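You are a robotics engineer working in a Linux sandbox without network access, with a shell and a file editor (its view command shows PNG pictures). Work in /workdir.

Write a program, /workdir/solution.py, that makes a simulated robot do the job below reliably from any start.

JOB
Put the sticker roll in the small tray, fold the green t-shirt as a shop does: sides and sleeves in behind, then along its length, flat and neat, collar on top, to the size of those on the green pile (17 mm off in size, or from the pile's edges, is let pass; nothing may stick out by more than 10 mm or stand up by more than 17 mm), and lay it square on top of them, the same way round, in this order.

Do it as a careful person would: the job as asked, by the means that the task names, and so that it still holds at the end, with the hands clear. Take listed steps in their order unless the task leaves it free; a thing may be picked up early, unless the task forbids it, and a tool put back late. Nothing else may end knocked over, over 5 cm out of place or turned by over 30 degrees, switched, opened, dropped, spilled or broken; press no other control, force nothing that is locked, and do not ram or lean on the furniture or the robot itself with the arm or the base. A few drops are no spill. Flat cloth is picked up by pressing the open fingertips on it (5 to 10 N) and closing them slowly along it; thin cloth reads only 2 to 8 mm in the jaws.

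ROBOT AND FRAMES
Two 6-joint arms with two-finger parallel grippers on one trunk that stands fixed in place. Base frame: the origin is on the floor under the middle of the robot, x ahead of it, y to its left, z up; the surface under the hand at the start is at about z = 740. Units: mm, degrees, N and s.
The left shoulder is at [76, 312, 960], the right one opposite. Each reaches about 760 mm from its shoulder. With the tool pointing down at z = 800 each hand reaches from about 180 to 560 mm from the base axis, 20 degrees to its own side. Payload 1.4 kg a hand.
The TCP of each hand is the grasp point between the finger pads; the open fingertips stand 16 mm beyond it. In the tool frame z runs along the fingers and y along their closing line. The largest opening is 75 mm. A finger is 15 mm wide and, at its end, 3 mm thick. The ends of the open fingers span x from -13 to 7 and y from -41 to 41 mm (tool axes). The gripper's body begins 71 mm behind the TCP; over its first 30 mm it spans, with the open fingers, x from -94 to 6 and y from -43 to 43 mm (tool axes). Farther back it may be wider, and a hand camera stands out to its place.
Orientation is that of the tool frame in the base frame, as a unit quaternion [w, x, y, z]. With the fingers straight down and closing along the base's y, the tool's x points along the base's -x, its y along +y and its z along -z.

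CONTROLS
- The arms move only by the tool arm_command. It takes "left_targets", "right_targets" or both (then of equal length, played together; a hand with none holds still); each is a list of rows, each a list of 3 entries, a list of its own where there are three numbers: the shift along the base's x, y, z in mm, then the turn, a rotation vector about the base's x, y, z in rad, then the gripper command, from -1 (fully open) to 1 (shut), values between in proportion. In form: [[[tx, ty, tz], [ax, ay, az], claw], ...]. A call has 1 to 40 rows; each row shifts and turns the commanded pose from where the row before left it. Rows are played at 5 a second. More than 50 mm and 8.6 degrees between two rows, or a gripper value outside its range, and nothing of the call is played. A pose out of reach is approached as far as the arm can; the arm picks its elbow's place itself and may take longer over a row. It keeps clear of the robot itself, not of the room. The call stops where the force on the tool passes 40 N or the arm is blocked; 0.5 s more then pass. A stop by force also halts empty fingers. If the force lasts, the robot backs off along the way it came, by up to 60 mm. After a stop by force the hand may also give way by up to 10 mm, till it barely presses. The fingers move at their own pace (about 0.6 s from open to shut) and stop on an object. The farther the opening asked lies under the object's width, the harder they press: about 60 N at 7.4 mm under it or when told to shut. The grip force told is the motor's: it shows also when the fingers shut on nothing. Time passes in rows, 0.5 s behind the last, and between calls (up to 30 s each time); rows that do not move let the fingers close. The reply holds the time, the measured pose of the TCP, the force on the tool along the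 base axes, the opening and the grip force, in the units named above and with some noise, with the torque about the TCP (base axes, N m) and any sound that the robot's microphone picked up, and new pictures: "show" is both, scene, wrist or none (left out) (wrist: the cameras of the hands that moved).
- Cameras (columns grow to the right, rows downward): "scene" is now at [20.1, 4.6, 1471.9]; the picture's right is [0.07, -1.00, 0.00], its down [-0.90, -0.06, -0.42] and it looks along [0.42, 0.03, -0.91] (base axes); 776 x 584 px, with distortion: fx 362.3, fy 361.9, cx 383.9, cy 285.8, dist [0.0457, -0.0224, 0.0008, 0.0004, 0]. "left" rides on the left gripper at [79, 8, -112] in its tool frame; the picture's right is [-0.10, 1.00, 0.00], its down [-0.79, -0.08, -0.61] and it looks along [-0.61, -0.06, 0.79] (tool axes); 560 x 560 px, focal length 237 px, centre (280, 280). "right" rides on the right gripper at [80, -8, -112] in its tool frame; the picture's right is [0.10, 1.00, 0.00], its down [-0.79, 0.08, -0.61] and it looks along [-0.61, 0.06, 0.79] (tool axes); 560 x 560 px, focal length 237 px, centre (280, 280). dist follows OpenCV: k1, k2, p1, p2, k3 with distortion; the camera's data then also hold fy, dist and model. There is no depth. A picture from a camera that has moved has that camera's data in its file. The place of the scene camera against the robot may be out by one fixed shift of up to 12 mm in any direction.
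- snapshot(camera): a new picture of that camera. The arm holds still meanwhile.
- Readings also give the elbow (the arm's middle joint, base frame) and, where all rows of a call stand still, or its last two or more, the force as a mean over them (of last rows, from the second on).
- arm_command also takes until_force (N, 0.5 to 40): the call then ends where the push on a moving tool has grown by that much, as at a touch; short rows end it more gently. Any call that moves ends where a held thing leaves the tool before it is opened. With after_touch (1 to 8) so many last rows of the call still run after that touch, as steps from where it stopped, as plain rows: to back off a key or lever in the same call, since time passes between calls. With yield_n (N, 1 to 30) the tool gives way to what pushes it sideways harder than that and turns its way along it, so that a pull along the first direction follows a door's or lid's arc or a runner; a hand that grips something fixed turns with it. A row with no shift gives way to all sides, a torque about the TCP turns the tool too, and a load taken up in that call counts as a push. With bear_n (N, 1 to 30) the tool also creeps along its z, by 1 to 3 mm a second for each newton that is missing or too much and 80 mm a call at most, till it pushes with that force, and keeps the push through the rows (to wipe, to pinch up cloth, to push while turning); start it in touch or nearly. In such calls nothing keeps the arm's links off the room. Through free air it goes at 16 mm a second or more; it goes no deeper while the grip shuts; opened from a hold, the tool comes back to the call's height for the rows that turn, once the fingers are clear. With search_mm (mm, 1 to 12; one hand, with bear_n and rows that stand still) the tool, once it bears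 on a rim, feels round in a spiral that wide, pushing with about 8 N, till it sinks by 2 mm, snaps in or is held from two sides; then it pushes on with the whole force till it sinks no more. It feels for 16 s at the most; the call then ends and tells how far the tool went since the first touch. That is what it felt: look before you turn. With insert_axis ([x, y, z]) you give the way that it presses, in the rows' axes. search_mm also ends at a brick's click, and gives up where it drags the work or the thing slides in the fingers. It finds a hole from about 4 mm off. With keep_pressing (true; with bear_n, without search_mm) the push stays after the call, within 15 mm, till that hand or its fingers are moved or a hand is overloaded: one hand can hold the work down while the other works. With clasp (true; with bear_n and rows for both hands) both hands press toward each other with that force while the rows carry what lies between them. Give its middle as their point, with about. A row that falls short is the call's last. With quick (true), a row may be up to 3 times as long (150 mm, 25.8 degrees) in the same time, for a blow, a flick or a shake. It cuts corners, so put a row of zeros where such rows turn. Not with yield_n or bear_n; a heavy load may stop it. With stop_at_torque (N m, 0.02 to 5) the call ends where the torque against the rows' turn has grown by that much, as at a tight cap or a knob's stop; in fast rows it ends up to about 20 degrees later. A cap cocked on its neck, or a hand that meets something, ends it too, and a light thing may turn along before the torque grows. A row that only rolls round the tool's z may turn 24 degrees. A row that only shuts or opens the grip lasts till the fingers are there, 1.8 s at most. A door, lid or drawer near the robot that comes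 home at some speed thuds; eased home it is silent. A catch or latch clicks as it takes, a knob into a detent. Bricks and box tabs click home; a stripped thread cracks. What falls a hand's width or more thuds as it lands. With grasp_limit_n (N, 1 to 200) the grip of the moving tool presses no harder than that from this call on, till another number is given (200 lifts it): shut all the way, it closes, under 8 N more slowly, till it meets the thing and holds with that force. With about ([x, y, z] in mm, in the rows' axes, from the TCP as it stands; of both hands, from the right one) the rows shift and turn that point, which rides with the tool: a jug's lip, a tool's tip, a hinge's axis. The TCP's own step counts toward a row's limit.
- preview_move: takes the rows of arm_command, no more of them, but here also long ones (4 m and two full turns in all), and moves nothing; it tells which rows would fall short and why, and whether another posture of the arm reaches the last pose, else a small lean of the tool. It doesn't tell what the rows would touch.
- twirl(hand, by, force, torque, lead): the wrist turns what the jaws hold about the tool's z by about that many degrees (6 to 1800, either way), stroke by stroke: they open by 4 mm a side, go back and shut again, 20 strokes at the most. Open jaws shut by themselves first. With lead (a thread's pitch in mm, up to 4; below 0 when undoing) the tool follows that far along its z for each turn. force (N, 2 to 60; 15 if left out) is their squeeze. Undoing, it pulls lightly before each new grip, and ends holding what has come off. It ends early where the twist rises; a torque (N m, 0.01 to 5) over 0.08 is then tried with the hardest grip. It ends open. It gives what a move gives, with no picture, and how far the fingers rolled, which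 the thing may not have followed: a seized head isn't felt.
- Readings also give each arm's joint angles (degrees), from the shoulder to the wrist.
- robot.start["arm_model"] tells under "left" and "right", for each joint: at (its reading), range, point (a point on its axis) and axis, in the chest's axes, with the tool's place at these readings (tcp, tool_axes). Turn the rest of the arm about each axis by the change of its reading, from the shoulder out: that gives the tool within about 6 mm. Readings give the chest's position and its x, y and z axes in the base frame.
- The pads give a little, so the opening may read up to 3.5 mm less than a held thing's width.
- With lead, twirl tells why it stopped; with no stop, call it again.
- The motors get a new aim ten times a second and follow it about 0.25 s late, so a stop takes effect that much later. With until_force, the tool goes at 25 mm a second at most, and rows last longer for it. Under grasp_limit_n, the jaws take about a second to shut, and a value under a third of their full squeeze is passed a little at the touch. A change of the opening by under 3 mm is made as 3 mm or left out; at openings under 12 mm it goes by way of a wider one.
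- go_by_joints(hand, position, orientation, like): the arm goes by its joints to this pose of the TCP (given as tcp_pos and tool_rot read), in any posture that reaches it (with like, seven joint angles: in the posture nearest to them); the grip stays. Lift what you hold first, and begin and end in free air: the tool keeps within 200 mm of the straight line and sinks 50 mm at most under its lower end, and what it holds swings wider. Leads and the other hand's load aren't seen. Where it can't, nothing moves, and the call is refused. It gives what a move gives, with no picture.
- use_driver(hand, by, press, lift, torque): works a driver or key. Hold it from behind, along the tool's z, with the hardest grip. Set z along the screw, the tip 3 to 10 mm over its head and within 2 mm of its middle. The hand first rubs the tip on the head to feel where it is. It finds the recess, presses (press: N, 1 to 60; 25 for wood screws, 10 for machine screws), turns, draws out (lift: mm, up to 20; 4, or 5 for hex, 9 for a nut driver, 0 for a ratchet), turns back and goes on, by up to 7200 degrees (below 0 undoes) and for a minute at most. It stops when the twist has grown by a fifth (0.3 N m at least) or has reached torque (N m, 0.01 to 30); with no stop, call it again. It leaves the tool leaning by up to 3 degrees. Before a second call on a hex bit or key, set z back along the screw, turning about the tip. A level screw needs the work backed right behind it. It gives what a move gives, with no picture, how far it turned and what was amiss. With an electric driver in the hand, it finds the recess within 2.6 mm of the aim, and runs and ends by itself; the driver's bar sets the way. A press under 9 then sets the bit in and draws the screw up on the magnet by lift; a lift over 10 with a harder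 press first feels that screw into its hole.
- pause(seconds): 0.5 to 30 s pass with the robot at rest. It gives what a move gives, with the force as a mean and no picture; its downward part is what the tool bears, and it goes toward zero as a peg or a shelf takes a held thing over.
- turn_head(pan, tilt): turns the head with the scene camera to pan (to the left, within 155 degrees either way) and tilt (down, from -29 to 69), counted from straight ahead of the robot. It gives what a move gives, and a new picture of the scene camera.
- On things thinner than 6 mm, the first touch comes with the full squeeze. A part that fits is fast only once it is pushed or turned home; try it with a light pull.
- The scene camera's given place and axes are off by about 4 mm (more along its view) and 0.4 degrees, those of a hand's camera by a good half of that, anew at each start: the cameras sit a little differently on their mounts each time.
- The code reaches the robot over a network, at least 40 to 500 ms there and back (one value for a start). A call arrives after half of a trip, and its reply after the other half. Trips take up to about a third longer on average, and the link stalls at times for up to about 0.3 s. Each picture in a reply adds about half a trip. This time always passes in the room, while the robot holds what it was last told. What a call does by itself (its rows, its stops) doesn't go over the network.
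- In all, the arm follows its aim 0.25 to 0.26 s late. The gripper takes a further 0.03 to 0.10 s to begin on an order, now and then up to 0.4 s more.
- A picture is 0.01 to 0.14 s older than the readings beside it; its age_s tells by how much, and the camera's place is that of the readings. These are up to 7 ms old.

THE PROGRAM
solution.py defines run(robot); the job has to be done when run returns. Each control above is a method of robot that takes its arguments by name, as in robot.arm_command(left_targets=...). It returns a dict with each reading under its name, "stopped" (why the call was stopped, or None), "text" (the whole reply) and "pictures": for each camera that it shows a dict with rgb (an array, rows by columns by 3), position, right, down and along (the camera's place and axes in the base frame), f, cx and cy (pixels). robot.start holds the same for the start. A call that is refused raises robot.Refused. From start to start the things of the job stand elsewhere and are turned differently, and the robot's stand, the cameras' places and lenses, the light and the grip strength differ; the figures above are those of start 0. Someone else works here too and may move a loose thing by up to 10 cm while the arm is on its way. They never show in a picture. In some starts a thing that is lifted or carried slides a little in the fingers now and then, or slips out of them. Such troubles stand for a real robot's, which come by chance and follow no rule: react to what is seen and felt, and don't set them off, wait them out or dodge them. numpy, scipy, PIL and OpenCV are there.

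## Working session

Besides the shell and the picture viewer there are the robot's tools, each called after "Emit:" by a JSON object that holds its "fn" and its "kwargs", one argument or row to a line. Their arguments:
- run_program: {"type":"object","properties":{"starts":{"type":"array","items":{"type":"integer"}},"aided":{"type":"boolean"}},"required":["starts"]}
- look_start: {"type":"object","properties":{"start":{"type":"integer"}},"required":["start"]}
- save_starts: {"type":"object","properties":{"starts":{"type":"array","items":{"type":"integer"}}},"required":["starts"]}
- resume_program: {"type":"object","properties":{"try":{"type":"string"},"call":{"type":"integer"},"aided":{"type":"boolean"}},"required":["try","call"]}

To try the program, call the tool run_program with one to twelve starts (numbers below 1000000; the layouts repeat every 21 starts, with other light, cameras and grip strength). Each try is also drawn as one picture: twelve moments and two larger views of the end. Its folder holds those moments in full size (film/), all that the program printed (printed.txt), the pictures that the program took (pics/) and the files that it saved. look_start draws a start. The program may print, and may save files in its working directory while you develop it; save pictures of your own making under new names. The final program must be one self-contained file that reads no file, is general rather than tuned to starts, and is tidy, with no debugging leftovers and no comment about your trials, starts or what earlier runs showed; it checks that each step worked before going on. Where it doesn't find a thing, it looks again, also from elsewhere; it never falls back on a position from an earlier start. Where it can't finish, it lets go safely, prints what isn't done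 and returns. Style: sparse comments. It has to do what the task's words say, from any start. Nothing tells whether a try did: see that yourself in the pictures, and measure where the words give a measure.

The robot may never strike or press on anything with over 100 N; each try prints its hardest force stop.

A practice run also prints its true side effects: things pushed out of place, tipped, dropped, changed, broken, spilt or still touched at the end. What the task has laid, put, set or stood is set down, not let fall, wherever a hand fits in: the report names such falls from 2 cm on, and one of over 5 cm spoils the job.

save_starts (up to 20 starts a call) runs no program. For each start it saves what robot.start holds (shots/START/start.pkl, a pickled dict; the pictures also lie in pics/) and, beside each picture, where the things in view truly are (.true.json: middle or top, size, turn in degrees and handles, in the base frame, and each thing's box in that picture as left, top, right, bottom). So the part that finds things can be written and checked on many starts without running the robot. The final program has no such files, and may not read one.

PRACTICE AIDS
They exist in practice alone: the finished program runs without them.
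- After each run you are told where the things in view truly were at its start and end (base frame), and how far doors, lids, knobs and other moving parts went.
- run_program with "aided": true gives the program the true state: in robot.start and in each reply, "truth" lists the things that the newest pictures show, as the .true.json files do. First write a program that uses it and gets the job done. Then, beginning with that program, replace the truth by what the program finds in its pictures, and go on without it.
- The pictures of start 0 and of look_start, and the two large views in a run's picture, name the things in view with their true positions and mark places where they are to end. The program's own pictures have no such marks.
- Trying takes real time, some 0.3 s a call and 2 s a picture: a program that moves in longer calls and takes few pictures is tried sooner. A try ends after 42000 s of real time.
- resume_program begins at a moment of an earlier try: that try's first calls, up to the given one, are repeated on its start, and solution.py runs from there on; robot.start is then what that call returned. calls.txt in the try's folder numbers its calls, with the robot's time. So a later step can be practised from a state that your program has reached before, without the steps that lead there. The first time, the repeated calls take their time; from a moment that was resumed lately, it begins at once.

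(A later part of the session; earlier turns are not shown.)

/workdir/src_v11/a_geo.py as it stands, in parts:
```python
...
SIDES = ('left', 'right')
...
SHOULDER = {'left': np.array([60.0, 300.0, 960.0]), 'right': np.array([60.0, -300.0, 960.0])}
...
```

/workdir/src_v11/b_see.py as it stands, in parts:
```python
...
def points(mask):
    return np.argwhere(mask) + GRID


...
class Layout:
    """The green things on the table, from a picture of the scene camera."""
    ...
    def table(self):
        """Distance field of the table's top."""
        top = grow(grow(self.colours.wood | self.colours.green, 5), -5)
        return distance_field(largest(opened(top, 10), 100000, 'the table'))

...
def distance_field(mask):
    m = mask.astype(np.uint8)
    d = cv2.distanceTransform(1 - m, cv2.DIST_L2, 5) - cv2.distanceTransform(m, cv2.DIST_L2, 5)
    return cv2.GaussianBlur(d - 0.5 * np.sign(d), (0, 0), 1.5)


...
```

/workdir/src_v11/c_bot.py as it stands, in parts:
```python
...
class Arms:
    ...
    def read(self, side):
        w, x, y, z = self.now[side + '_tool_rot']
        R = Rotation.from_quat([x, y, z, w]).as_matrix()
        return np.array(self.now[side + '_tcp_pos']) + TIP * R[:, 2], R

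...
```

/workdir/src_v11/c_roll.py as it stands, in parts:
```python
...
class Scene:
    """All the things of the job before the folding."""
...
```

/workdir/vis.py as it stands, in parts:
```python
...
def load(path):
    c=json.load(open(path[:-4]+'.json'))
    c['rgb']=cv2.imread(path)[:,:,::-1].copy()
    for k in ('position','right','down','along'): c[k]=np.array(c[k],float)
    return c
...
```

```bash
cd /workdir && cat src/c_roll.py src/dbg.py; cat lib.py; cat ev2.py | head -70; cat > /tmp/sh.py <<'E'
import sys, cv2, numpy as np
out,cols,h=sys.argv[1],int(sys.argv[2]),int(sys.argv[3])
ims=[]
for p in sys.argv[4:]:
    im=cv2.imread(p); im=cv2.resize(im,(int(im.shape[1]*h/im.shape[0]),h))
    cv2.putText(im,p.replace('runs/','').replace('/pics','')[:-4],(5,20),0,0.6,(0,0,255),2); ims.append(im)
w=max(i.shape[1] for i in ims)
ims=[np.pad(i,((0,0),(0,w-i.shape[1]),(0,0))) for i in ims]
while len(ims)%cols: ims.append(0*ims[0])
cv2.imwrite(out,np.vstack([np.hstack(ims[i:i+cols]) for i in range(0,len(ims),cols)]))
E
d=runs/046_start109/pics; python3 /tmp/sh.py /tmp/a.png 3 500 $d/015_left.png $d/022_left.png $d/034_right.png $d/037_right.png $d/041_right.png $d/047_right.png
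```

```text
# ---------------------------------------------------------------- the roll

ROLL_HEIGHT, TRAY_SIDE, TRAY_RIM, TRAY_FLOOR = 28.0, 110.0, TABLE + 22, TABLE + 4


def window(near, reach):
    return (GRID, GRID_SHAPE) if near is None else (near[:2] - reach, (2 * reach, 2 * reach))


def find_roll(cam, near=None):
    """Place of the roll, whose top is a yellow ring round a dark hole; None if it does not show."""
    corner, shape = window(near, 170)
    r, g, b = cv2.split(top_view(cam, TABLE + 1 + ROLL_HEIGHT, corner, shape).astype(np.float32))
    yellow = np.maximum(np.minimum(r, 1.4 * g - 0.4 * r) - b, 0)
    radius = np.hypot(*np.mgrid[-38:39, -38:39])
    bands = [np.float32((radius >= inner) & (radius < outer)) for inner, outer in ((0, 8), (15, 23), (31, 38))]
    hole, ring, around = (cv2.filter2D(np.dstack([yellow, g]), -1, band / band.sum()) for band in bands)
    score = (np.maximum(ring - np.maximum(hole, around), 0) / (ring + 50)).mean(2) * np.minimum(ring[..., 0] / 40, 1)
    best = np.unravel_index(score.argmax(), shape)
    dbg('  roll score %.2f' % score[best])
    if score[best] < (0.22 if near is None else 0.15):
        return None
    dark = np.argwhere(yellow + g < (ring[best] + hole[best]).mean())
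    return at(corner + dark[np.linalg.norm(dark - best, axis=1) < 18].mean(0), TABLE)


def find_tray(cam, near=None):
    """Middle of the tray's floor; None if the whole tray does not show."""
    corner, shape = window(near, 210)
    colours = Colours(top_view(cam, (TABLE + TRAY_RIM) / 2, corner, shape), 1.5)
    for part in map(hull, blobs(opened(colours.blue, 2), 3500)):
        middle, size, _ = cv2.minAreaRect(np.argwhere(part).astype(np.float32))
        on_table = colours.wood[grow(part, 16) & ~grow(part, 7)].mean()
        dbg('  tray', np.round(size), part.sum(), round(on_table, 2))
        if min(size) > TRAY_SIDE - 10 and max(size) < TRAY_SIDE + 55 and on_table > (0.6 if near is None else 0.3):
            return at(corner + middle, TRAY_FLOOR)
    return None


def take_roll(arms, side, place, lean, cloth):
    """Grips the roll across, steering by the hand's camera; gives the fingertips' place from its foot, in tool axes."""
    def over(height, **options):
        R = tool(heading(SHOULDER[side] - place), lean)
        arms.move({side: (place + height * UP + R @ vec(3, 0, 9), R)}, level=True, rest=1, **options)

    arms.travel({side: (place + 130 * UP, tool(heading(SHOULDER[side] - place), lean))}, opening=75, rest=1, show='wrist')
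    arms.locate(side, lambda *view: fit_outline(*view, distance_field(cloth), CLOTH, False))
    for look in range(5):
        dbg_pics(arms, 'r_look%d' % look, [side])
        seen = find_roll(arms.camera(side), place)
        if seen is None:
            raise Failed('the hand does not see the roll')
        off, place = np.linalg.norm(seen - place), seen
        dbg('ROLL', side, place.round(), round(off))
        if look and off < 12:
            break
        over(70, show='wrist')
    else:
        raise Failed('the roll does not stay in its place')
    over(52)
    over(20, step=14, show='wrist')
    dbg_pics(arms, 'r_at', [side])
    arms.fingers([side], [0], grasp_limit_n=20)
    dbg_roll(arms, 'grip')
    if not 42 < arms.width(side) < 58:
        raise Failed('the fingers missed the roll')
    tip, R = arms.pose(side)
    return (tip - place) @ R


def bring_roll(arms, side, held, route, lean):
    """Carries the roll level over the places of the route."""
    tip, R = arms.pose(side)
    places, stations = [tip - R @ held], []
    for goal in route:
        places += list(np.linspace(places[-1], goal, int(np.linalg.norm(goal - places[-1]) / 60) + 2)[1:])
    for p in places:
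        R = tool(heading(SHOULDER[side] - p), lean)
        stations.append(({side: at(p, max(TRAY_RIM, arms.ground(p, 95)) + 18) + R @ held}, {side: R}))
    arms.carry(stations, step=32, level=True, rest=1)
    dbg_roll(arms, 'brought')
    if arms.width(side) < 35:
        raise Failed('the roll slipped out of the fingers')


def set_roll(arms, side, held, goal):
    R = arms.pose(side)[1]
    arms.move({side: (goal - 3 * UP + R @ held, R)}, step=11, level=True, rest=1, show='wrist')
    dbg_pics(arms, 'r_set', [side])
    dbg_roll(arms, 'set')


class Scene:
    """All the things of the job before the folding."""

    def __init__(self, cam):
        layout = Layout(cam)
        if len(layout.parts) < 2:
            raise Failed('the shirt and the pile do not both show')
        self.cloth = layout.parts[0]
        self.pile = Stack(cam, points(layout.parts[1]).mean(0))
        self.roll, self.tray = find_roll(cam), find_tray(cam)
        dbg('SCENE', self.roll, self.tray, self.pile.middle)
        if self.roll is None or self.tray is None:
            raise Failed('the roll and the tray do not both show')


def in_tray(roll, tray):
    return roll is not None and tray is not None and np.linalg.norm((roll - tray)[:2]) < 36


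def keep_off(arms, pile, tray=None):
    arms.blocks['pile'] = at(pile.middle, pile.middle[2] + 4), pile.u, PILE_LENGTH, PILE_WIDTH
    if tray is not None:
        arms.blocks['tray'] = tray + ROLL_HEIGHT * UP, way(0), TRAY_SIDE, TRAY_SIDE


def stow_roll(arms):
    """Puts the roll in the tray; where no hand reaches both, one passes it on by way of the table's middle."""
    for _ in range(8):
        scene = arms.look(Scene)
        keep_off(arms, scene.pile, scene.tray)
        if in_tray(scene.roll, scene.tray):
            return scene
        reach = {s: np.linalg.norm((np.array([scene.roll, scene.tray]) - SHOULDER[s])[:, :2], axis=1) for s in SIDES}
        side = min(SIDES, key=lambda s: reach[s].max())
        direct = reach[side].max() < 720 and (reach[side][0] < 620 or reach[side][0] == min(r[0] for r in reach.values()))
        past_pile, detour = at(scene.pile.middle + 174 * scene.pile.u + 154 * scene.pile.v, TABLE), []
        if direct:
            goal = scene.tray
            if np.linalg.norm(past_pile - goal) < np.linalg.norm(scene.roll - goal) - 60:
                detour = [past_pile]
        else:
            side = min(SIDES, key=lambda s: reach[s][0])
            goal = at(min(points(grow(scene.cloth, -50))[::7], key=lambda p: np.hypot(p[0] - 440, p[1] - 40)), CLOTH)
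        farthest = max(reach[side][0], np.linalg.norm((goal - SHOULDER[side])[:2]))
        lean = float(np.interp(farthest, (460, 600, 720), (0, 28, 50)))
        try:
            held = take_roll(arms, side, scene.roll, lean, scene.cloth)
            bring_roll(arms, side, held, detour + [goal], lean)
            if direct:
                dbg_pics(arms, 'r_tray', [side])
                seen = find_tray(arms.camera(side), goal)
                dbg('TRAY', goal.round(), seen if seen is None else seen.round())
                if seen is not None and np.linalg.norm(seen - goal) > 6:
                    goal = seen if np.linalg.norm(seen - goal) > 25 else goal + 0.8 * (seen - goal)
                    bring_roll(arms, side, held, [goal], lean)
            set_roll(arms, side, held, goal)
        except Failed as e:
            print(f'Trying again: {e}.')
        arms.fingers([side], [70], grasp_limit_n=200)
        tip, R = arms.pose(side)
        arms.move({side: (tip + 70 * UP, R)}, step=25)
    raise Failed('the roll could not be brought into the tray')

import time as _time, pickle as _pickle
_T0 = _time.time()
_LOG = open('log.txt', 'w')


def dbg(*a):
    print(*a, file=_LOG, flush=True)


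def dbg_state(arms, rows, options):
    r = arms.now
    arms.calls = getattr(arms, 'calls', 0) + 1
    dbg(' t%.1f w%.0f n%d' % (r['time_s'], _time.time() - _T0, len(next(iter(rows.values())))), *['%s %s F%s w%.1f' % (s[0].upper(), arms.pose(s)[0].round().astype(int).tolist(), np.round(r.get(s + '_mean force', r[s + '_contact_force'])).astype(int).tolist(), r[s + '_gripper_width']) for s in rows], dbg_lean({s: arms.pose(s) for s in rows}), r['stopped'] or '', [l[:150] for l in r['text'].split('\n') if 'short' in l or 'sound' in l or 'heard' in l] or '')


def dbg_truth(arms, tag):
    for t in arms.now.get('truth', []):
        if t['name'] == 'green t-shirt':
            dbg('TRUTH', tag, 'top', t['top_z'], 'c', t['centre'], 'own', np.array(t['own_corners']).astype(int).tolist(), 'neck', t['neck'], 'corners', np.array(t['corners'])[:, :2].astype(int).tolist())


def dbg_pic(name, cam):
    if 'rgb' in cam:
        cv2.imwrite(name + '.png', cam['rgb'][:, :, ::-1])
        import json
        json.dump({k: np.asarray(v).tolist() for k, v in cam.items() if k != 'rgb'}, open(name + '.json', 'w'))


LEVEL = [1]


def dbg_no_roll(arms):
    scene = arms.look(Scene)
    keep_off(arms, scene.pile, scene.tray)
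    return scene


def dbg_pics(arms, name, cams=('left', 'right', 'scene'), level=1):
    for c in cams if level <= LEVEL[0] else ():
        dbg_pic(name + '_' + c, arms.now['pictures'].get(c) or arms.picture(c))

_LAYOUTS = [[449, 51], [427, -12], [405, 5], [415, 85], [439, 47], [435, 8], [444, 15], [416, 119], [455, 59], [422, -74], [417, 49], [438, -67], [437, 29], [421, 31], [487, -137], [447, 44], [419, 39], [438, 66], [412, 42], [427, 90]]


def dbg_layout(robot):
    for t in robot.start.get('truth', []):
        if t['name'] == 'green t-shirt':
            return int(np.argmin(np.linalg.norm(np.array(_LAYOUTS) - t['centre'][:2], axis=1)))
    return -1



def dbg_strip(arms, sh, tag):
    I = lambda a: np.round(a).astype(int).tolist()
    extra = ''
    for t in arms.robot.snapshot(camera='scene').get('truth', arms.now.get('truth', [])):
        if t['name'] == 'green t-shirt':
            extra = 'own %s neck %s top %s' % ([I(sh.local(c)) for c in t['own_corners']], I(sh.local(t['neck'])), t['top_z'])
    dbg('STRIP', tag, 'at', I(sh.point(225, 0)[:2]), round(heading(sh.u)), [I([sh.edge_at(s, -1), sh.edge_at(s, 1)]) for s in (30, 120, 210, 300, 380)], 'spot', I(sh.local(sh.spot)), 'len', round(sh.length), extra)


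def dbg_end(arms, tag):
    I = lambda a: np.round(a).astype(int).tolist()
    if tag == 'h' and TAG[0] != 'g':
        return
    arms.park()
    TAG[0] = tag
    r = arms.robot.snapshot(camera='scene')
    dbg_pic('end_' + tag, r['pictures']['scene'])
    T = r.get('truth', arms.now.get('truth', []))
    piles = [t for t in T if t['name'].startswith('folded')]
    if not piles:
        return dbg('END no truth')
    p = max(piles, key=lambda t: t['centre'][2])
    h = wrap(p['yaw'] + 90)
    loc = lambda c: I([(at(c, 0) - at(p['centre'], 0)) @ way(h), (at(c, 0) - at(p['centre'], 0)) @ way(h + 90)])
    for t in T:
        if t['name'] == 'green t-shirt':
            dbg('END top', t['top_z'], sorted([loc(c) for c in t['corners']], key=lambda c: (c[0] > 0, c[1])), 'own', [loc(c) for c in t['own_corners']], 'neck', loc(t['neck']), 'centre', loc(t['centre']), tag, 'pile', I(p['centre'][:2]), round(h))


def dbg_lean(poses):
    return [(s[0], round(heading(R[:, 0])), round(np.degrees(np.arcsin(-R[2, 0]))), round(np.degrees(np.arcsin(R[2, 1])))) for s, (_, R) in poses.items()]


def dbg_fake(shirt, x, y, half):
    import copy
    f = copy.copy(shirt)
    f.origin, f.u, f.v = vec(x, y, 0), way(8), way(98)
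    f.half = half
    f.edge_at = lambda s, sign, reach=12: sign * half
    f.top_at = lambda t: 428
    return f

TAG = ['']


def dbg_sides(arms, pile):
    m = pile.middle
    arms.travel({'right': (at(m - 150 * pile.v, 900), tool(heading(-pile.v), 30))}, opening=75)
    arms.move({'right': (at(m - 150 * pile.v, 790), tool(heading(-pile.v), 45))}, show='wrist', rest=1)
    dbg_pics(arms, 'side', ['right'])
    arms.park(['right'])
    arms.travel({'left': (at(m + 170 * pile.v - 60 * pile.u, 900), tool(heading(pile.v) + 20, 30))}, opening=75)
    arms.move({'left': (at(m + 160 * pile.v - 60 * pile.u, 790), tool(heading(pile.v) + 20, 45))}, show='wrist', rest=1)
    dbg_pics(arms, 'side', ['left'])
    arms.park(['left'])


def dbg_off(poses, wanted):
    off = {s[0]: np.degrees(R.T @ turn_between(R, wanted[s])).round().astype(int).tolist() for s, (_, R) in poses.items()}
    if TAG[0] == 'd' and max(max(map(abs, o)) for o in off.values()) > 2:
        dbg('    off', off, [p.round().astype(int).tolist() for p, _ in poses.values()])


def dbg_packet(arms, pile, tag):
    I = lambda a: np.round(a).astype(int).tolist()
    loc = lambda c: I([(at(c, 0) - at(pile.middle, 0)) @ pile.u, (at(c, 0) - at(pile.middle, 0)) @ pile.v])
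    for t in arms.now.get('truth', []):
        if t['name'] == 'green t-shirt':
            dbg('PACK', tag, 'top', t['top_z'], sorted([loc(c) for c in t['corners']], key=lambda c: (c[0] > 0, c[1])), 'own', [loc(c) for c in t['own_corners']], 'neck', loc(t['neck']))


def dbg_roll(arms, tag):
    dbg('RT', tag, [(t['name'][:7], t['centre'], t['tilt']) for t in arms.now.get('truth', []) if t['name'] in ('sticker roll', 'small tray')])


def dbg_flap(arms, origin, inward, sign):
    loc = lambda p: (int((p - origin) @ inward), int(p[2] - TABLE))
    for t in arms.now.get('truth', []):
        if t['name'] == 'green t-shirt':
            o = np.array(t['own_corners'])
            hem, top = SIDES[::-sign]
            dbg('FLAP', TAG[0], 'top', loc(arms.pose(top)[0]), 'sleeve', loc(o[2 if sign < 0 else 3]), 'far', loc(o[3 if sign < 0 else 2]), '| hem', loc(arms.pose(hem)[0]), loc(o[1 if sign < 0 else 0]), 'far', loc(o[0 if sign < 0 else 1]))


def dbg_only_sides(arms, near, shirt):
    TAG[0] = 'c'
    dbg_strip(arms, see_shirt(arms, way(8), CLOTH + 5), 'strip')
    raise Failed('test')


def dbg_more(arms, pile):
    pass


def dbg_lack(lack, spare, tips):
    if lack > 0:
        dbg('  lack %.1f' % lack, spare, {s: t.round() for s, t in tips.items()})
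import time
import numpy as np
import cv2
from scipy.spatial.transform import Rotation as Rot

SIDES = ('left', 'right')
UP = np.array([0.0, 0.0, 1.0])
BASE = {'left': np.array([60.0, 300.0, 960.0]), 'right': np.array([60.0, -300.0, 960.0])}
T0 = time.time()


def unit(v):
    v = np.asarray(v, float)
    return v / np.linalg.norm(v)


def heading(deg):
    return np.array([np.cos(np.radians(deg)), np.sin(np.radians(deg)), 0.0])


def tool(xdir, pitch=0.0, roll=0.0):
    """xdir: heading of tool x. pitch>0: fingers point away from the camera side. roll: about the heading."""
    x = heading(xdir)
    R = np.stack([x, np.cross(-UP, x), -UP], 1)
    return Rot.from_rotvec(x * np.radians(roll)).as_matrix() @ R @ Rot.from_rotvec([0, -np.radians(pitch), 0]).as_matrix()


def ik(side, p, R):
    w = p - 44 * R[:, 0] - 166.3 * R[:, 2] - BASE[side]
    a = np.arctan2(w[1], w[0])
    e = np.array([np.cos(a), np.sin(a), 0])
    n = np.cross(UP, e)
    z = R[:, 2]
    pitch = np.arctan2(z @ e, -z[2])
    d = e * np.sin(pitch) - UP * np.cos(pitch)
    yaw = np.arcsin(np.clip(z @ n, -1, 1))
    x0 = -np.cross(d, n) * -1
    x0 = -(e * np.cos(pitch) + UP * np.sin(pitch))
    roll = np.arctan2(np.cross(x0, R[:, 0]) @ z, x0 @ R[:, 0])
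    k = w - 74 * d
    r, h = k @ e - 20, k[2]
    D = np.hypot(r, h)
    l1, l2 = 264.0, 252.2
    c = np.clip((D * D - l1 * l1 - l2 * l2) / (2 * l1 * l2), -1, 1)
    bend = np.arccos(c)
    q2 = np.arctan2(r, h) - np.arctan2(l2 * np.sin(bend), l1 + l2 * c)
    q4 = np.degrees(bend) + 13.76
    q5 = 180 - np.degrees(pitch) - np.degrees(q2) - q4
    return np.array([np.degrees(a), np.degrees(q2), q4, q5, np.degrees(yaw), np.degrees(roll)]), D


def claw(mm):
    return float(np.clip(1 - 2 * mm / 75.0, -1, 1))


class Bot:
    def __init__(self, robot):
        self.robot = robot
        self.take(robot.start)
        self.grip = {s: (-1.0 if self.r[s + '_gripper_width'] > 70 else 1.0 if self.r[s + '_gripper_force'] > 10 else claw(self.r[s + '_gripper_width'])) for s in SIDES}

    def take(self, r):
        if 'left_tcp_pos' in r:
            self.r = r
        return r

    def pos(self, s):
        return np.array(self.r[s + '_tcp_pos'], float)

    def rot(self, s):
        w, x, y, z = self.r[s + '_tool_rot']
        return Rot.from_quat([x, y, z, w]).as_matrix()

    def log(self, tag):
        r = self.r
        print('%-10s t%.0f w%.0f' % (tag, r['time_s'], time.time() - T0), *['%s %s F%s w%.1f' % (s[0].upper(), self.pos(s).round(1).tolist(), r.get(s + '_mean force', r[s + '_contact_force']), r[s + '_gripper_width']) for s in SIDES], r['stopped'] or '', flush=True)

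    def rows(self, rows, **kw):
        out = None
        n = len(next(iter(rows.values())))
        for i in range(0, n, 40):
            k = dict(kw)
            if i + 40 < n:
                k.pop('show', None)
            out = self.take(self.robot.arm_command(**{s + '_targets': v[i:i + 40] for s, v in rows.items()}, **k))
            if out['stopped']:
                break
        for s, v in rows.items():
            self.grip[s] = v[-1][2]
        return out

    def go(self, step=40.0, turn=7.5, tag='go', hold=0, **kw):
        """left/right: list of (p, R, opening mm or None)."""
        paths = {s: kw.pop(s) for s in SIDES if s in kw}
        paths = {s: (v if isinstance(v, list) else [v]) for s, v in paths.items()}
        cur = {s: (self.pos(s), self.rot(s), self.grip[s]) for s in paths}
        rows = {s: [] for s in paths}
        for i in range(len(next(iter(paths.values())))):
            seg = {}
            n = 1
            for s in paths:
                p, R, g = (tuple(paths[s][i]) + (None, None))[:3]
                p = cur[s][0] if p is None else np.asarray(p, float)
                R = cur[s][1] if R is None else R
                g = cur[s][2] if g is None else claw(g)
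                dp, dr = p - cur[s][0], Rot.from_matrix(R @ cur[s][1].T).as_rotvec()
                n = max(n, int(np.ceil(np.linalg.norm(dp) / step)), int(np.ceil(np.degrees(np.linalg.norm(dr)) / turn)))
                seg[s] = (dp, dr, cur[s][2], g)
                cur[s] = (p, R, g)
            for s, (dp, dr, g0, g1) in seg.items():
                rows[s] += [[(dp / n).tolist(), (dr / n).tolist(), g0 + (g1 - g0) * (k + 1) / n] for k in range(n)]
        for s in rows:
            rows[s] += [[[0, 0, 0], [0, 0, 0], rows[s][-1][2]]] * hold
        r = self.rows(rows, **kw)
        self.log(tag)
        if 'short' in r['text']:
            print('   SHORT:', [l for l in r['text'].split('\n') if 'short' in l])
        return r

    def fingers(self, sides, mm, n=1, pre=0, post=0, tag='fingers', **kw):
        rows = {}
        for s in sides:
            g0, g1 = self.grip[s], claw(mm)
            gs = [g0] * pre + [g0 + (g1 - g0) * (k + 1) / n for k in range(n)] + [g1] * post
            rows[s] = [[[0, 0, 0.2 * (-1) ** k], [0, 0, 0], g] for k, g in enumerate(gs)]
        r = self.rows(rows, **kw)
        self.log(tag)
        return r

    def snap(self, *cams):
        return [self.robot.snapshot(camera=c)['pictures'][c] for c in cams]

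    def truth(self):
        for t in self.r.get('truth', []):
            if t['name'] == 'green t-shirt':
                print('   truth', {k: v for k, v in t.items() if k not in ('name', 'corners', 'box')})


def V(*a):
    return np.array(a, float)
# ev2.py NNN start:x0,y0,x,y,yaw ...  edges beyond the true pile's, camera offset taken from the pile at the start
import sys,glob,re
from vis import *
G={}; exec(open('src/a_geo.py').read()+open('src/b_see.py').read()+'\ndef dbg(*a): pass',G)
for a in sys.argv[2:]:
    k,x0,y0,x,y,h=map(int,re.split('[:,]',a)); h+=90
    F=sorted(glob.glob('runs/%s_start%d/pics/*_scene.png'%(sys.argv[1],k)))
    off=G['Stack'](load(F[2]),np.array([x0,y0,0.])).middle[:2]-(x0,y0)
    mid=np.array([x,y])+off; u,v=G['way'](h),G['way'](h+90)
    o=G['outline'](G['Stack'](load(F[-1]),mid,794).mask)-mid; s,t=o@u[:2],o@v[:2]
    b=np.array([-s.min()-114.5,s.max()-114.5,-t.min()-94.5,t.max()-94.5])-(10.7,-6.3,5.4,0)
    print(k,'cam',off.round(),'fold,collar,right,left',b.round(),'dL %d dW %d'%(round(b[:2].sum()),round(b[2:].sum())))
```

View /tmp/a.png

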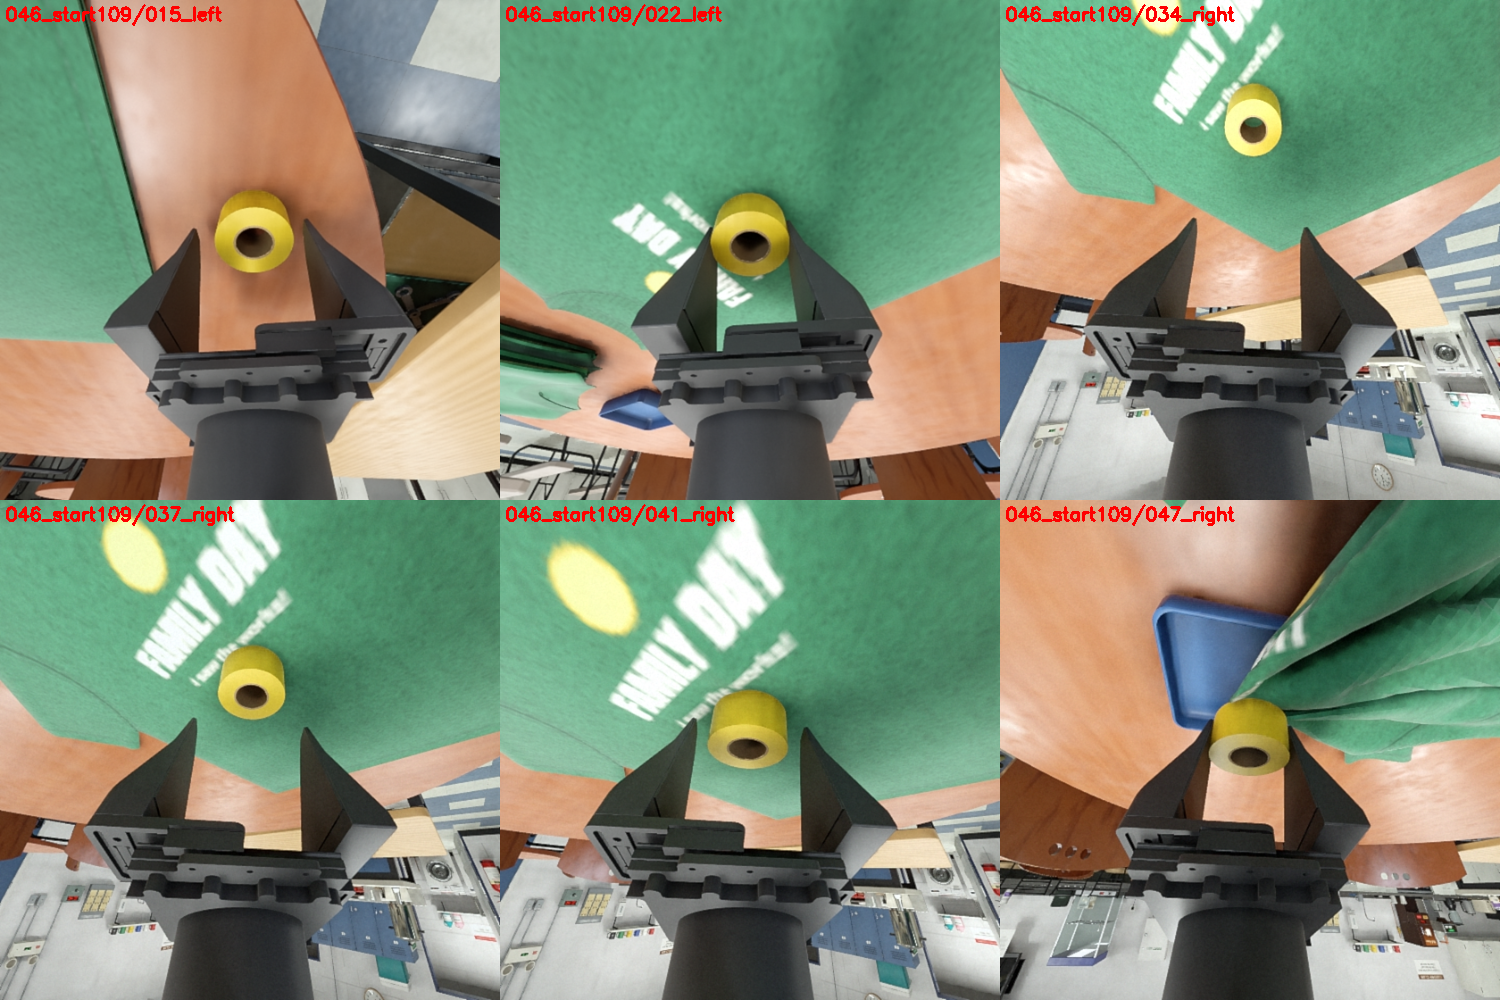

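```bash
cd /workdir && cat vis.py | head -40; python3 - <<'E'
import json,glob
for k in (0,3,7,25):
    for t in json.load(open(glob.glob('/workdir/shots/%d/pics/*scene.true.json'%k)[0]))['things'] if isinstance(json.load(open(glob.glob('/workdir/shots/%d/pics/*scene.true.json'%k)[0])),dict) else json.load(open(glob.glob('/workdir/shots/%d/pics/*scene.true.json'%k)[0])):
        if 'roll' in t['name']: print(k,t)
E
cat > /tmp/q1.py <<'E'
import sys,glob
sys.path.insert(0,'/workdir')
from vis import *
G={}; exec(''.join(open('/workdir/src/%s.py'%n).read() for n in ('a_geo','b_see','c_bot','c_roll'))+'\ndef dbg(*a): print(*a)',G)
for p in sorted(glob.glob('/workdir/runs/046_start108/pics/*scene.png'))[2:]:
    c=load(p); print(p[-13:],G['find_roll'](c),G['find_tray'](c))
c=load('/workdir/runs/046_start108/pics/031_scene.png')
v=G['top_view'](c,769,np.array([330,-70.]),(200,200))
c=load('/workdir/runs/046_start108/pics/006_scene.png')
w=G['top_view'](c,769,np.array([300,320.]),(200,200))
cv2.imwrite('/tmp/a.png',cv2.resize(np.hstack([v,w])[:,:,::-1],None,fx=3,fy=3))
E
python3 /tmp/q1.py
```

```text
import numpy as np, cv2, json, sys
def load(path):
    c=json.load(open(path[:-4]+'.json'))
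    c['rgb']=cv2.imread(path)[:,:,::-1].copy()
    for k in ('position','right','down','along'): c[k]=np.array(c[k],float)
    return c
def project(c,P):
    d=np.asarray(P,float)-c['position']
    z=d@c['along']; x=d@c['right']/z; y=d@c['down']/z
    if c.get('dist') is not None:
        k1,k2,p1,p2,k3=c['dist']; r=x*x+y*y; s=1+r*(k1+r*(k2+r*k3))
        x,y=x*s+2*p1*x*y+p2*(r+2*x*x),y*s+p1*(r+2*y*y)+2*p2*x*y
    return np.stack([c['f']*x+c['cx'],c.get('fy',c['f'])*y+c['cy']],-1)
def ortho(c,z=743,x=(150,800),y=(-560,480),s=1.0,grid=True):
    xs=np.arange(x[1],x[0],-1/s); ys=np.arange(y[1],y[0],-1/s)
    X,Y=np.meshgrid(xs,ys,indexing='ij')
    uv=project(c,np.stack([X,Y,np.full_like(X,z)],-1)).astype(np.float32)
    im=cv2.remap(c['rgb'],uv[...,0],uv[...,1],cv2.INTER_CUBIC)[:,:,::-1].copy()
    if grid:
        for gx in range(-1000,1000,50):
            for gy in range(-1000,1000,50):
                p=(int((y[1]-gy)*s),int((x[1]-gx)*s))
                cv2.drawMarker(im,p,(255,255,255) if gx%100==0 and gy%100==0 else (0,0,0),cv2.MARKER_CROSS,5,1)
        for gx in range(-1000,1000,100): cv2.putText(im,str(gx),(2,int((x[1]-gx)*s)),0,0.4,(0,255,255),1)
        for gy in range(-1000,1000,100): cv2.putText(im,str(gy),(int((y[1]-gy)*s),im.shape[0]-3),0,0.4,(0,255,255),1)
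    return im
0 {'name': 'sticker roll', 'centre': [529.0, 326.0, 754.0], 'size': [52.0, 52.0, 28.0], 'yaw': 89.0, 'tilt': 0, 'foot_top_z': [740.0, 768.0], 'box': [249, 199, 274, 224]}
3 {'name': 'sticker roll', 'centre': [402.0, 421.0, 754.0], 'size': [52.0, 52.0, 28.0], 'yaw': 55.0, 'tilt': 0, 'foot_top_z': [740.0, 768.0], 'box': [201, 250, 230, 276]}
7 {'name': 'sticker roll', 'centre': [441.0, 458.0, 754.0], 'size': [52.0, 52.0, 28.0], 'yaw': 69.0, 'tilt': 0, 'foot_top_z': [740.0, 768.0], 'box': [254, 206, 277, 229]}
25 {'name': 'sticker roll', 'centre': [425.0, 365.0, 754.0], 'size': [52.0, 52.0, 28.0], 'yaw': 29.0, 'tilt': 0, 'foot_top_z': [740.0, 768.0], 'box': [204, 254, 234, 281]}
  roll score 0.35
  tray [112. 122.] 13274 1.0
006_scene.png [404.17659138 413.52566735 740.        ] [ 625.68481445 -318.7651062   744.        ]
  roll score 0.20
  tray [112. 122.] 13277 1.0
031_scene.png None [ 625.66394043 -318.84796143  744.        ]
  roll score 0.20
  tray [112. 122.] 13255 1.0
032_scene.png None [ 625.67193604 -318.80401611  744.        ]
  roll score 0.18
  tray [111. 122.] 13186 1.0
033_scene.png None [ 624.41802979 -318.17550659  744.        ]
  roll score 0.18
  tray [111. 122.] 13169 1.0
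034_scene.png None [ 624.50305176 -318.12554932  744.        ]
  roll score 0.20
  tray [112. 123.] 13470 1.0
035_scene.png None [ 627.20037842 -320.17855835  744.        ]
  roll score 0.20
  tray [112. 123.] 13460 1.0
036_scene.png None [ 626.9848938  -320.08557129  744.        ]
  roll score 0.19
  tray [111. 122.] 13161 1.0
037_scene.png None [ 624.56845093 -318.74395752  744.        ]
  roll score 0.19
  tray [111. 122.] 13166 1.0
038_scene.png None [ 624.56420898 -318.82452393  744.        ]
  roll score 0.19
  tray [112. 123.] 13434 1.0
039_scene.png None [ 626.49163818 -319.38085938  744.        ]
  roll score 0.19
  tray [112. 123.] 13444 1.0
040_scene.png None [ 626.40054321 -319.35717773  744.        ]
```

View /tmp/a.png

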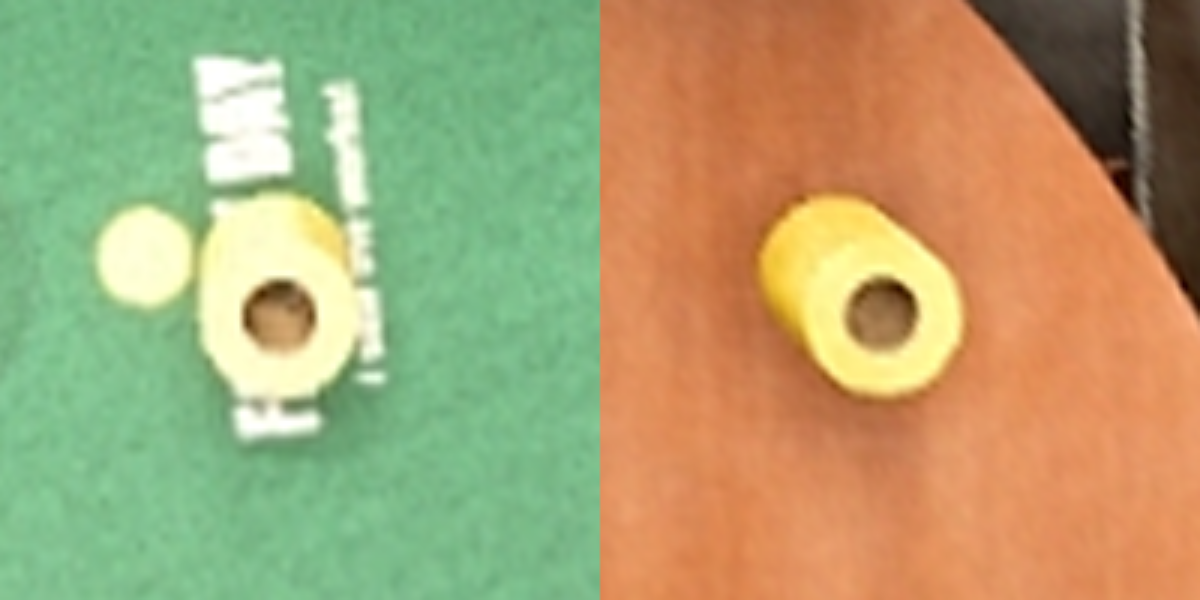

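```bash
cd /workdir && python3 ev2.py 046 106:424,-375,425,-370,-81 107:423,-343,417,-342,-86 110:443,-347,432,-340,-86 111:451,-349,443,-347,-86 112:423,-240,417,-237,-70 113:450,-291,435,-292,-98 115:428,-297,423,-305,-87 117:448,-333,445,-332,-83 119:446,-491,451,-481,-92 126:395,-293,392,-293,-89; cat > /tmp/q2.py <<'E'
import sys,glob,re
sys.path.insert(0,'/workdir')
from vis import *
G={}; exec(''.join(open('/workdir/src/%s.py'%n).read() for n in ('a_geo','b_see','c_bot','c_roll'))+'\ndef dbg(*a): pass',G)
globals().update({k:v for k,v in G.items() if k[0]!='_' and k!='load'})
for d in sorted(glob.glob('/workdir/runs/04[56]_start*'),key=lambda d:int(d.split('start')[1])%21):
    k=int(d.split('start')[1])
    c=load(sorted(glob.glob(d+'/pics/*scene.png'))[2]); sc=Scene(c); L=Layout(c)
    reach={s:np.linalg.norm((np.array([sc.roll,sc.tray])-SHOULDER[s])[:,:2],axis=1) for s in SIDES}
    side=min(SIDES,key=lambda s:reach[s].max())
    direct = reach[side].max() < 720 and (reach[side][0] < 620 or reach[side][0] == min(r[0] for r in reach.values()))
    out=[]
    for cl in (50,60):
        P=points((L.table()<-60)&(distance_field(sc.cloth)>cl)&(distance_field(sc.pile.mask)>80))[::3]
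        P=P[np.linalg.norm(P-sc.tray[:2],axis=1)>115]
        dl,dr=(np.linalg.norm(P-SHOULDER[s][:2],axis=1) for s in SIDES)
        i=np.argmin(np.maximum(dl-720,dr-640)); out.append((P[i].tolist(),round(dl[i]),round(dr[i])))
    print(k%21,k,'direct '+side if direct else 'pass',{s:r.round().tolist() for s,r in reach.items()},out)
E
python3 /tmp/q2.py
```

```text
106 cam [7. 5.] fold,collar,right,left [-6. -1. -5. -1.] dL -7 dW -6
107 cam [2. 6.] fold,collar,right,left [-4.  4.  3. -6.] dL 0 dW -3
110 cam [-8.  3.] fold,collar,right,left [-5.  1. -9. -6.] dL -5 dW -15
111 cam [-3. -1.] fold,collar,right,left [-4.  1. -1.  3.] dL -3 dW 2
112 cam [4. 6.] fold,collar,right,left [-11.   0.  -4.   2.] dL -11 dW -2
113 cam [5. 0.] fold,collar,right,left [-9. 10. -7. -7.] dL 1 dW -14
115 cam [2. 1.] fold,collar,right,left [-5.  4.  2. -8.] dL -1 dW -5
117 cam [ 9. -8.] fold,collar,right,left [-6.  1. -8. -1.] dL -5 dW -9
119 cam [ 6. -0.] fold,collar,right,left [ 7.  1. -9. -8.] dL 8 dW -17
126 cam [10. -3.] fold,collar,right,left [-3. -1.  0. -6.] dL -4 dW -6
0 126 pass {'left': [478.0, 815.0], 'right': [795.0, 570.0]} [([630.0, -167.0], 737, 585), ([651.0, -169.0], 754, 605)]
0 105 pass {'left': [481.0, 816.0], 'right': [783.0, 561.0]} [([628.0, -177.0], 742, 581), ([648.0, -180.0], 759, 600)]
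1 106 pass {'left': [289.0, 890.0], 'right': [634.0, 584.0]} [([261.0, -232.0], 569, 212), ([262.0, -244.0], 580, 210)]
2 107 pass {'left': [274.0, 847.0], 'right': [683.0, 581.0]} [([265.0, 277.0], 206, 612), ([270.0, 287.0], 210, 623)]
3 108 pass {'left': [362.0, 838.0], 'right': [792.0, 566.0]} [([566.0, -148.0], 676, 528), ([570.0, -158.0], 685, 529)]
4 109 pass {'left': [379.0, 841.0], 'right': [764.0, 557.0]} [([263.0, -166.0], 508, 243), ([267.0, -178.0], 521, 240)]
5 110 pass {'left': [255.0, 856.0], 'right': [628.0, 587.0]} [([259.0, -220.0], 557, 214), ([253.0, -228.0], 562, 206)]
6 111 pass {'left': [379.0, 881.0], 'right': [761.0, 603.0]} [([256.0, -208.0], 544, 217), ([253.0, -217.0], 552, 210)]
7 112 pass {'left': [422.0, 763.0], 'right': [862.0, 596.0]} [([569.0, -97.0], 646, 548), ([628.0, -75.0], 681, 611)]
8 113 pass {'left': [350.0, 861.0], 'right': [750.0, 610.0]} [([256.0, -152.0], 493, 246), ([256.0, -164.0], 504, 239)]
9 114 pass {'left': [462.0, 936.0], 'right': [711.0, 598.0]} [([276.0, 192.0], 241, 537), ([284.0, 204.0], 244, 552)]
10 115 pass {'left': [318.0, 824.0], 'right': [712.0, 582.0]} [([582.0, -164.0], 698, 539), ([588.0, -172.0], 708, 543)]
11 95 pass {'left': [403.0, 917.0], 'right': [690.0, 592.0]} [([252.0, -286.0], 617, 193), ([331.0, 217.0], 283, 584)]
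12 96 pass {'left': [308.0, 870.0], 'right': [684.0, 608.0]} [([250.0, -191.0], 526, 219), ([250.0, -203.0], 538, 213)]
12 117 pass {'left': [321.0, 884.0], 'right': [682.0, 617.0]} [([293.0, -212.0], 563, 249), ([323.0, 304.0], 263, 659)]
13 97 pass {'left': [291.0, 856.0], 'right': [663.0, 587.0]} [([257.0, -200.0], 537, 221), ([257.0, -210.0], 547, 217)]
14 119 pass {'left': [458.0, 1020.0], 'right': [673.0, 643.0]} [([273.0, -50.0], 410, 328), ([271.0, -57.0], 415, 322)]
14 98 pass {'left': [452.0, 1008.0], 'right': [663.0, 625.0]} [([268.0, -49.0], 406, 326), ([263.0, -62.0], 415, 313)]
15 99 pass {'left': [439.0, 883.0], 'right': [782.0, 568.0]} [([577.0, -197.0], 717, 527), ([582.0, -206.0], 727, 530)]
16 100 pass {'left': [396.0, 831.0], 'right': [737.0, 595.0]} [([251.0, -201.0], 536, 215), ([250.0, -212.0], 546, 209)]
17 101 pass {'left': [438.0, 825.0], 'right': [774.0, 539.0]} [([542.0, -186.0], 684, 495), ([552.0, -193.0], 697, 504)]
18 102 pass {'left': [356.0, 860.0], 'right': [749.0, 598.0]} [([255.0, -190.0], 527, 224), ([255.0, -199.0], 536, 220)]
19 103 pass {'left': [305.0, 799.0], 'right': [728.0, 598.0]} [([581.0, -121.0], 670, 551), ([590.0, -128.0], 681, 557)]
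20 104 pass {'left': [398.0, 890.0], 'right': [711.0, 573.0]} [([251.0, -249.0], 581, 198), ([250.0, -260.0], 591, 194)]
```

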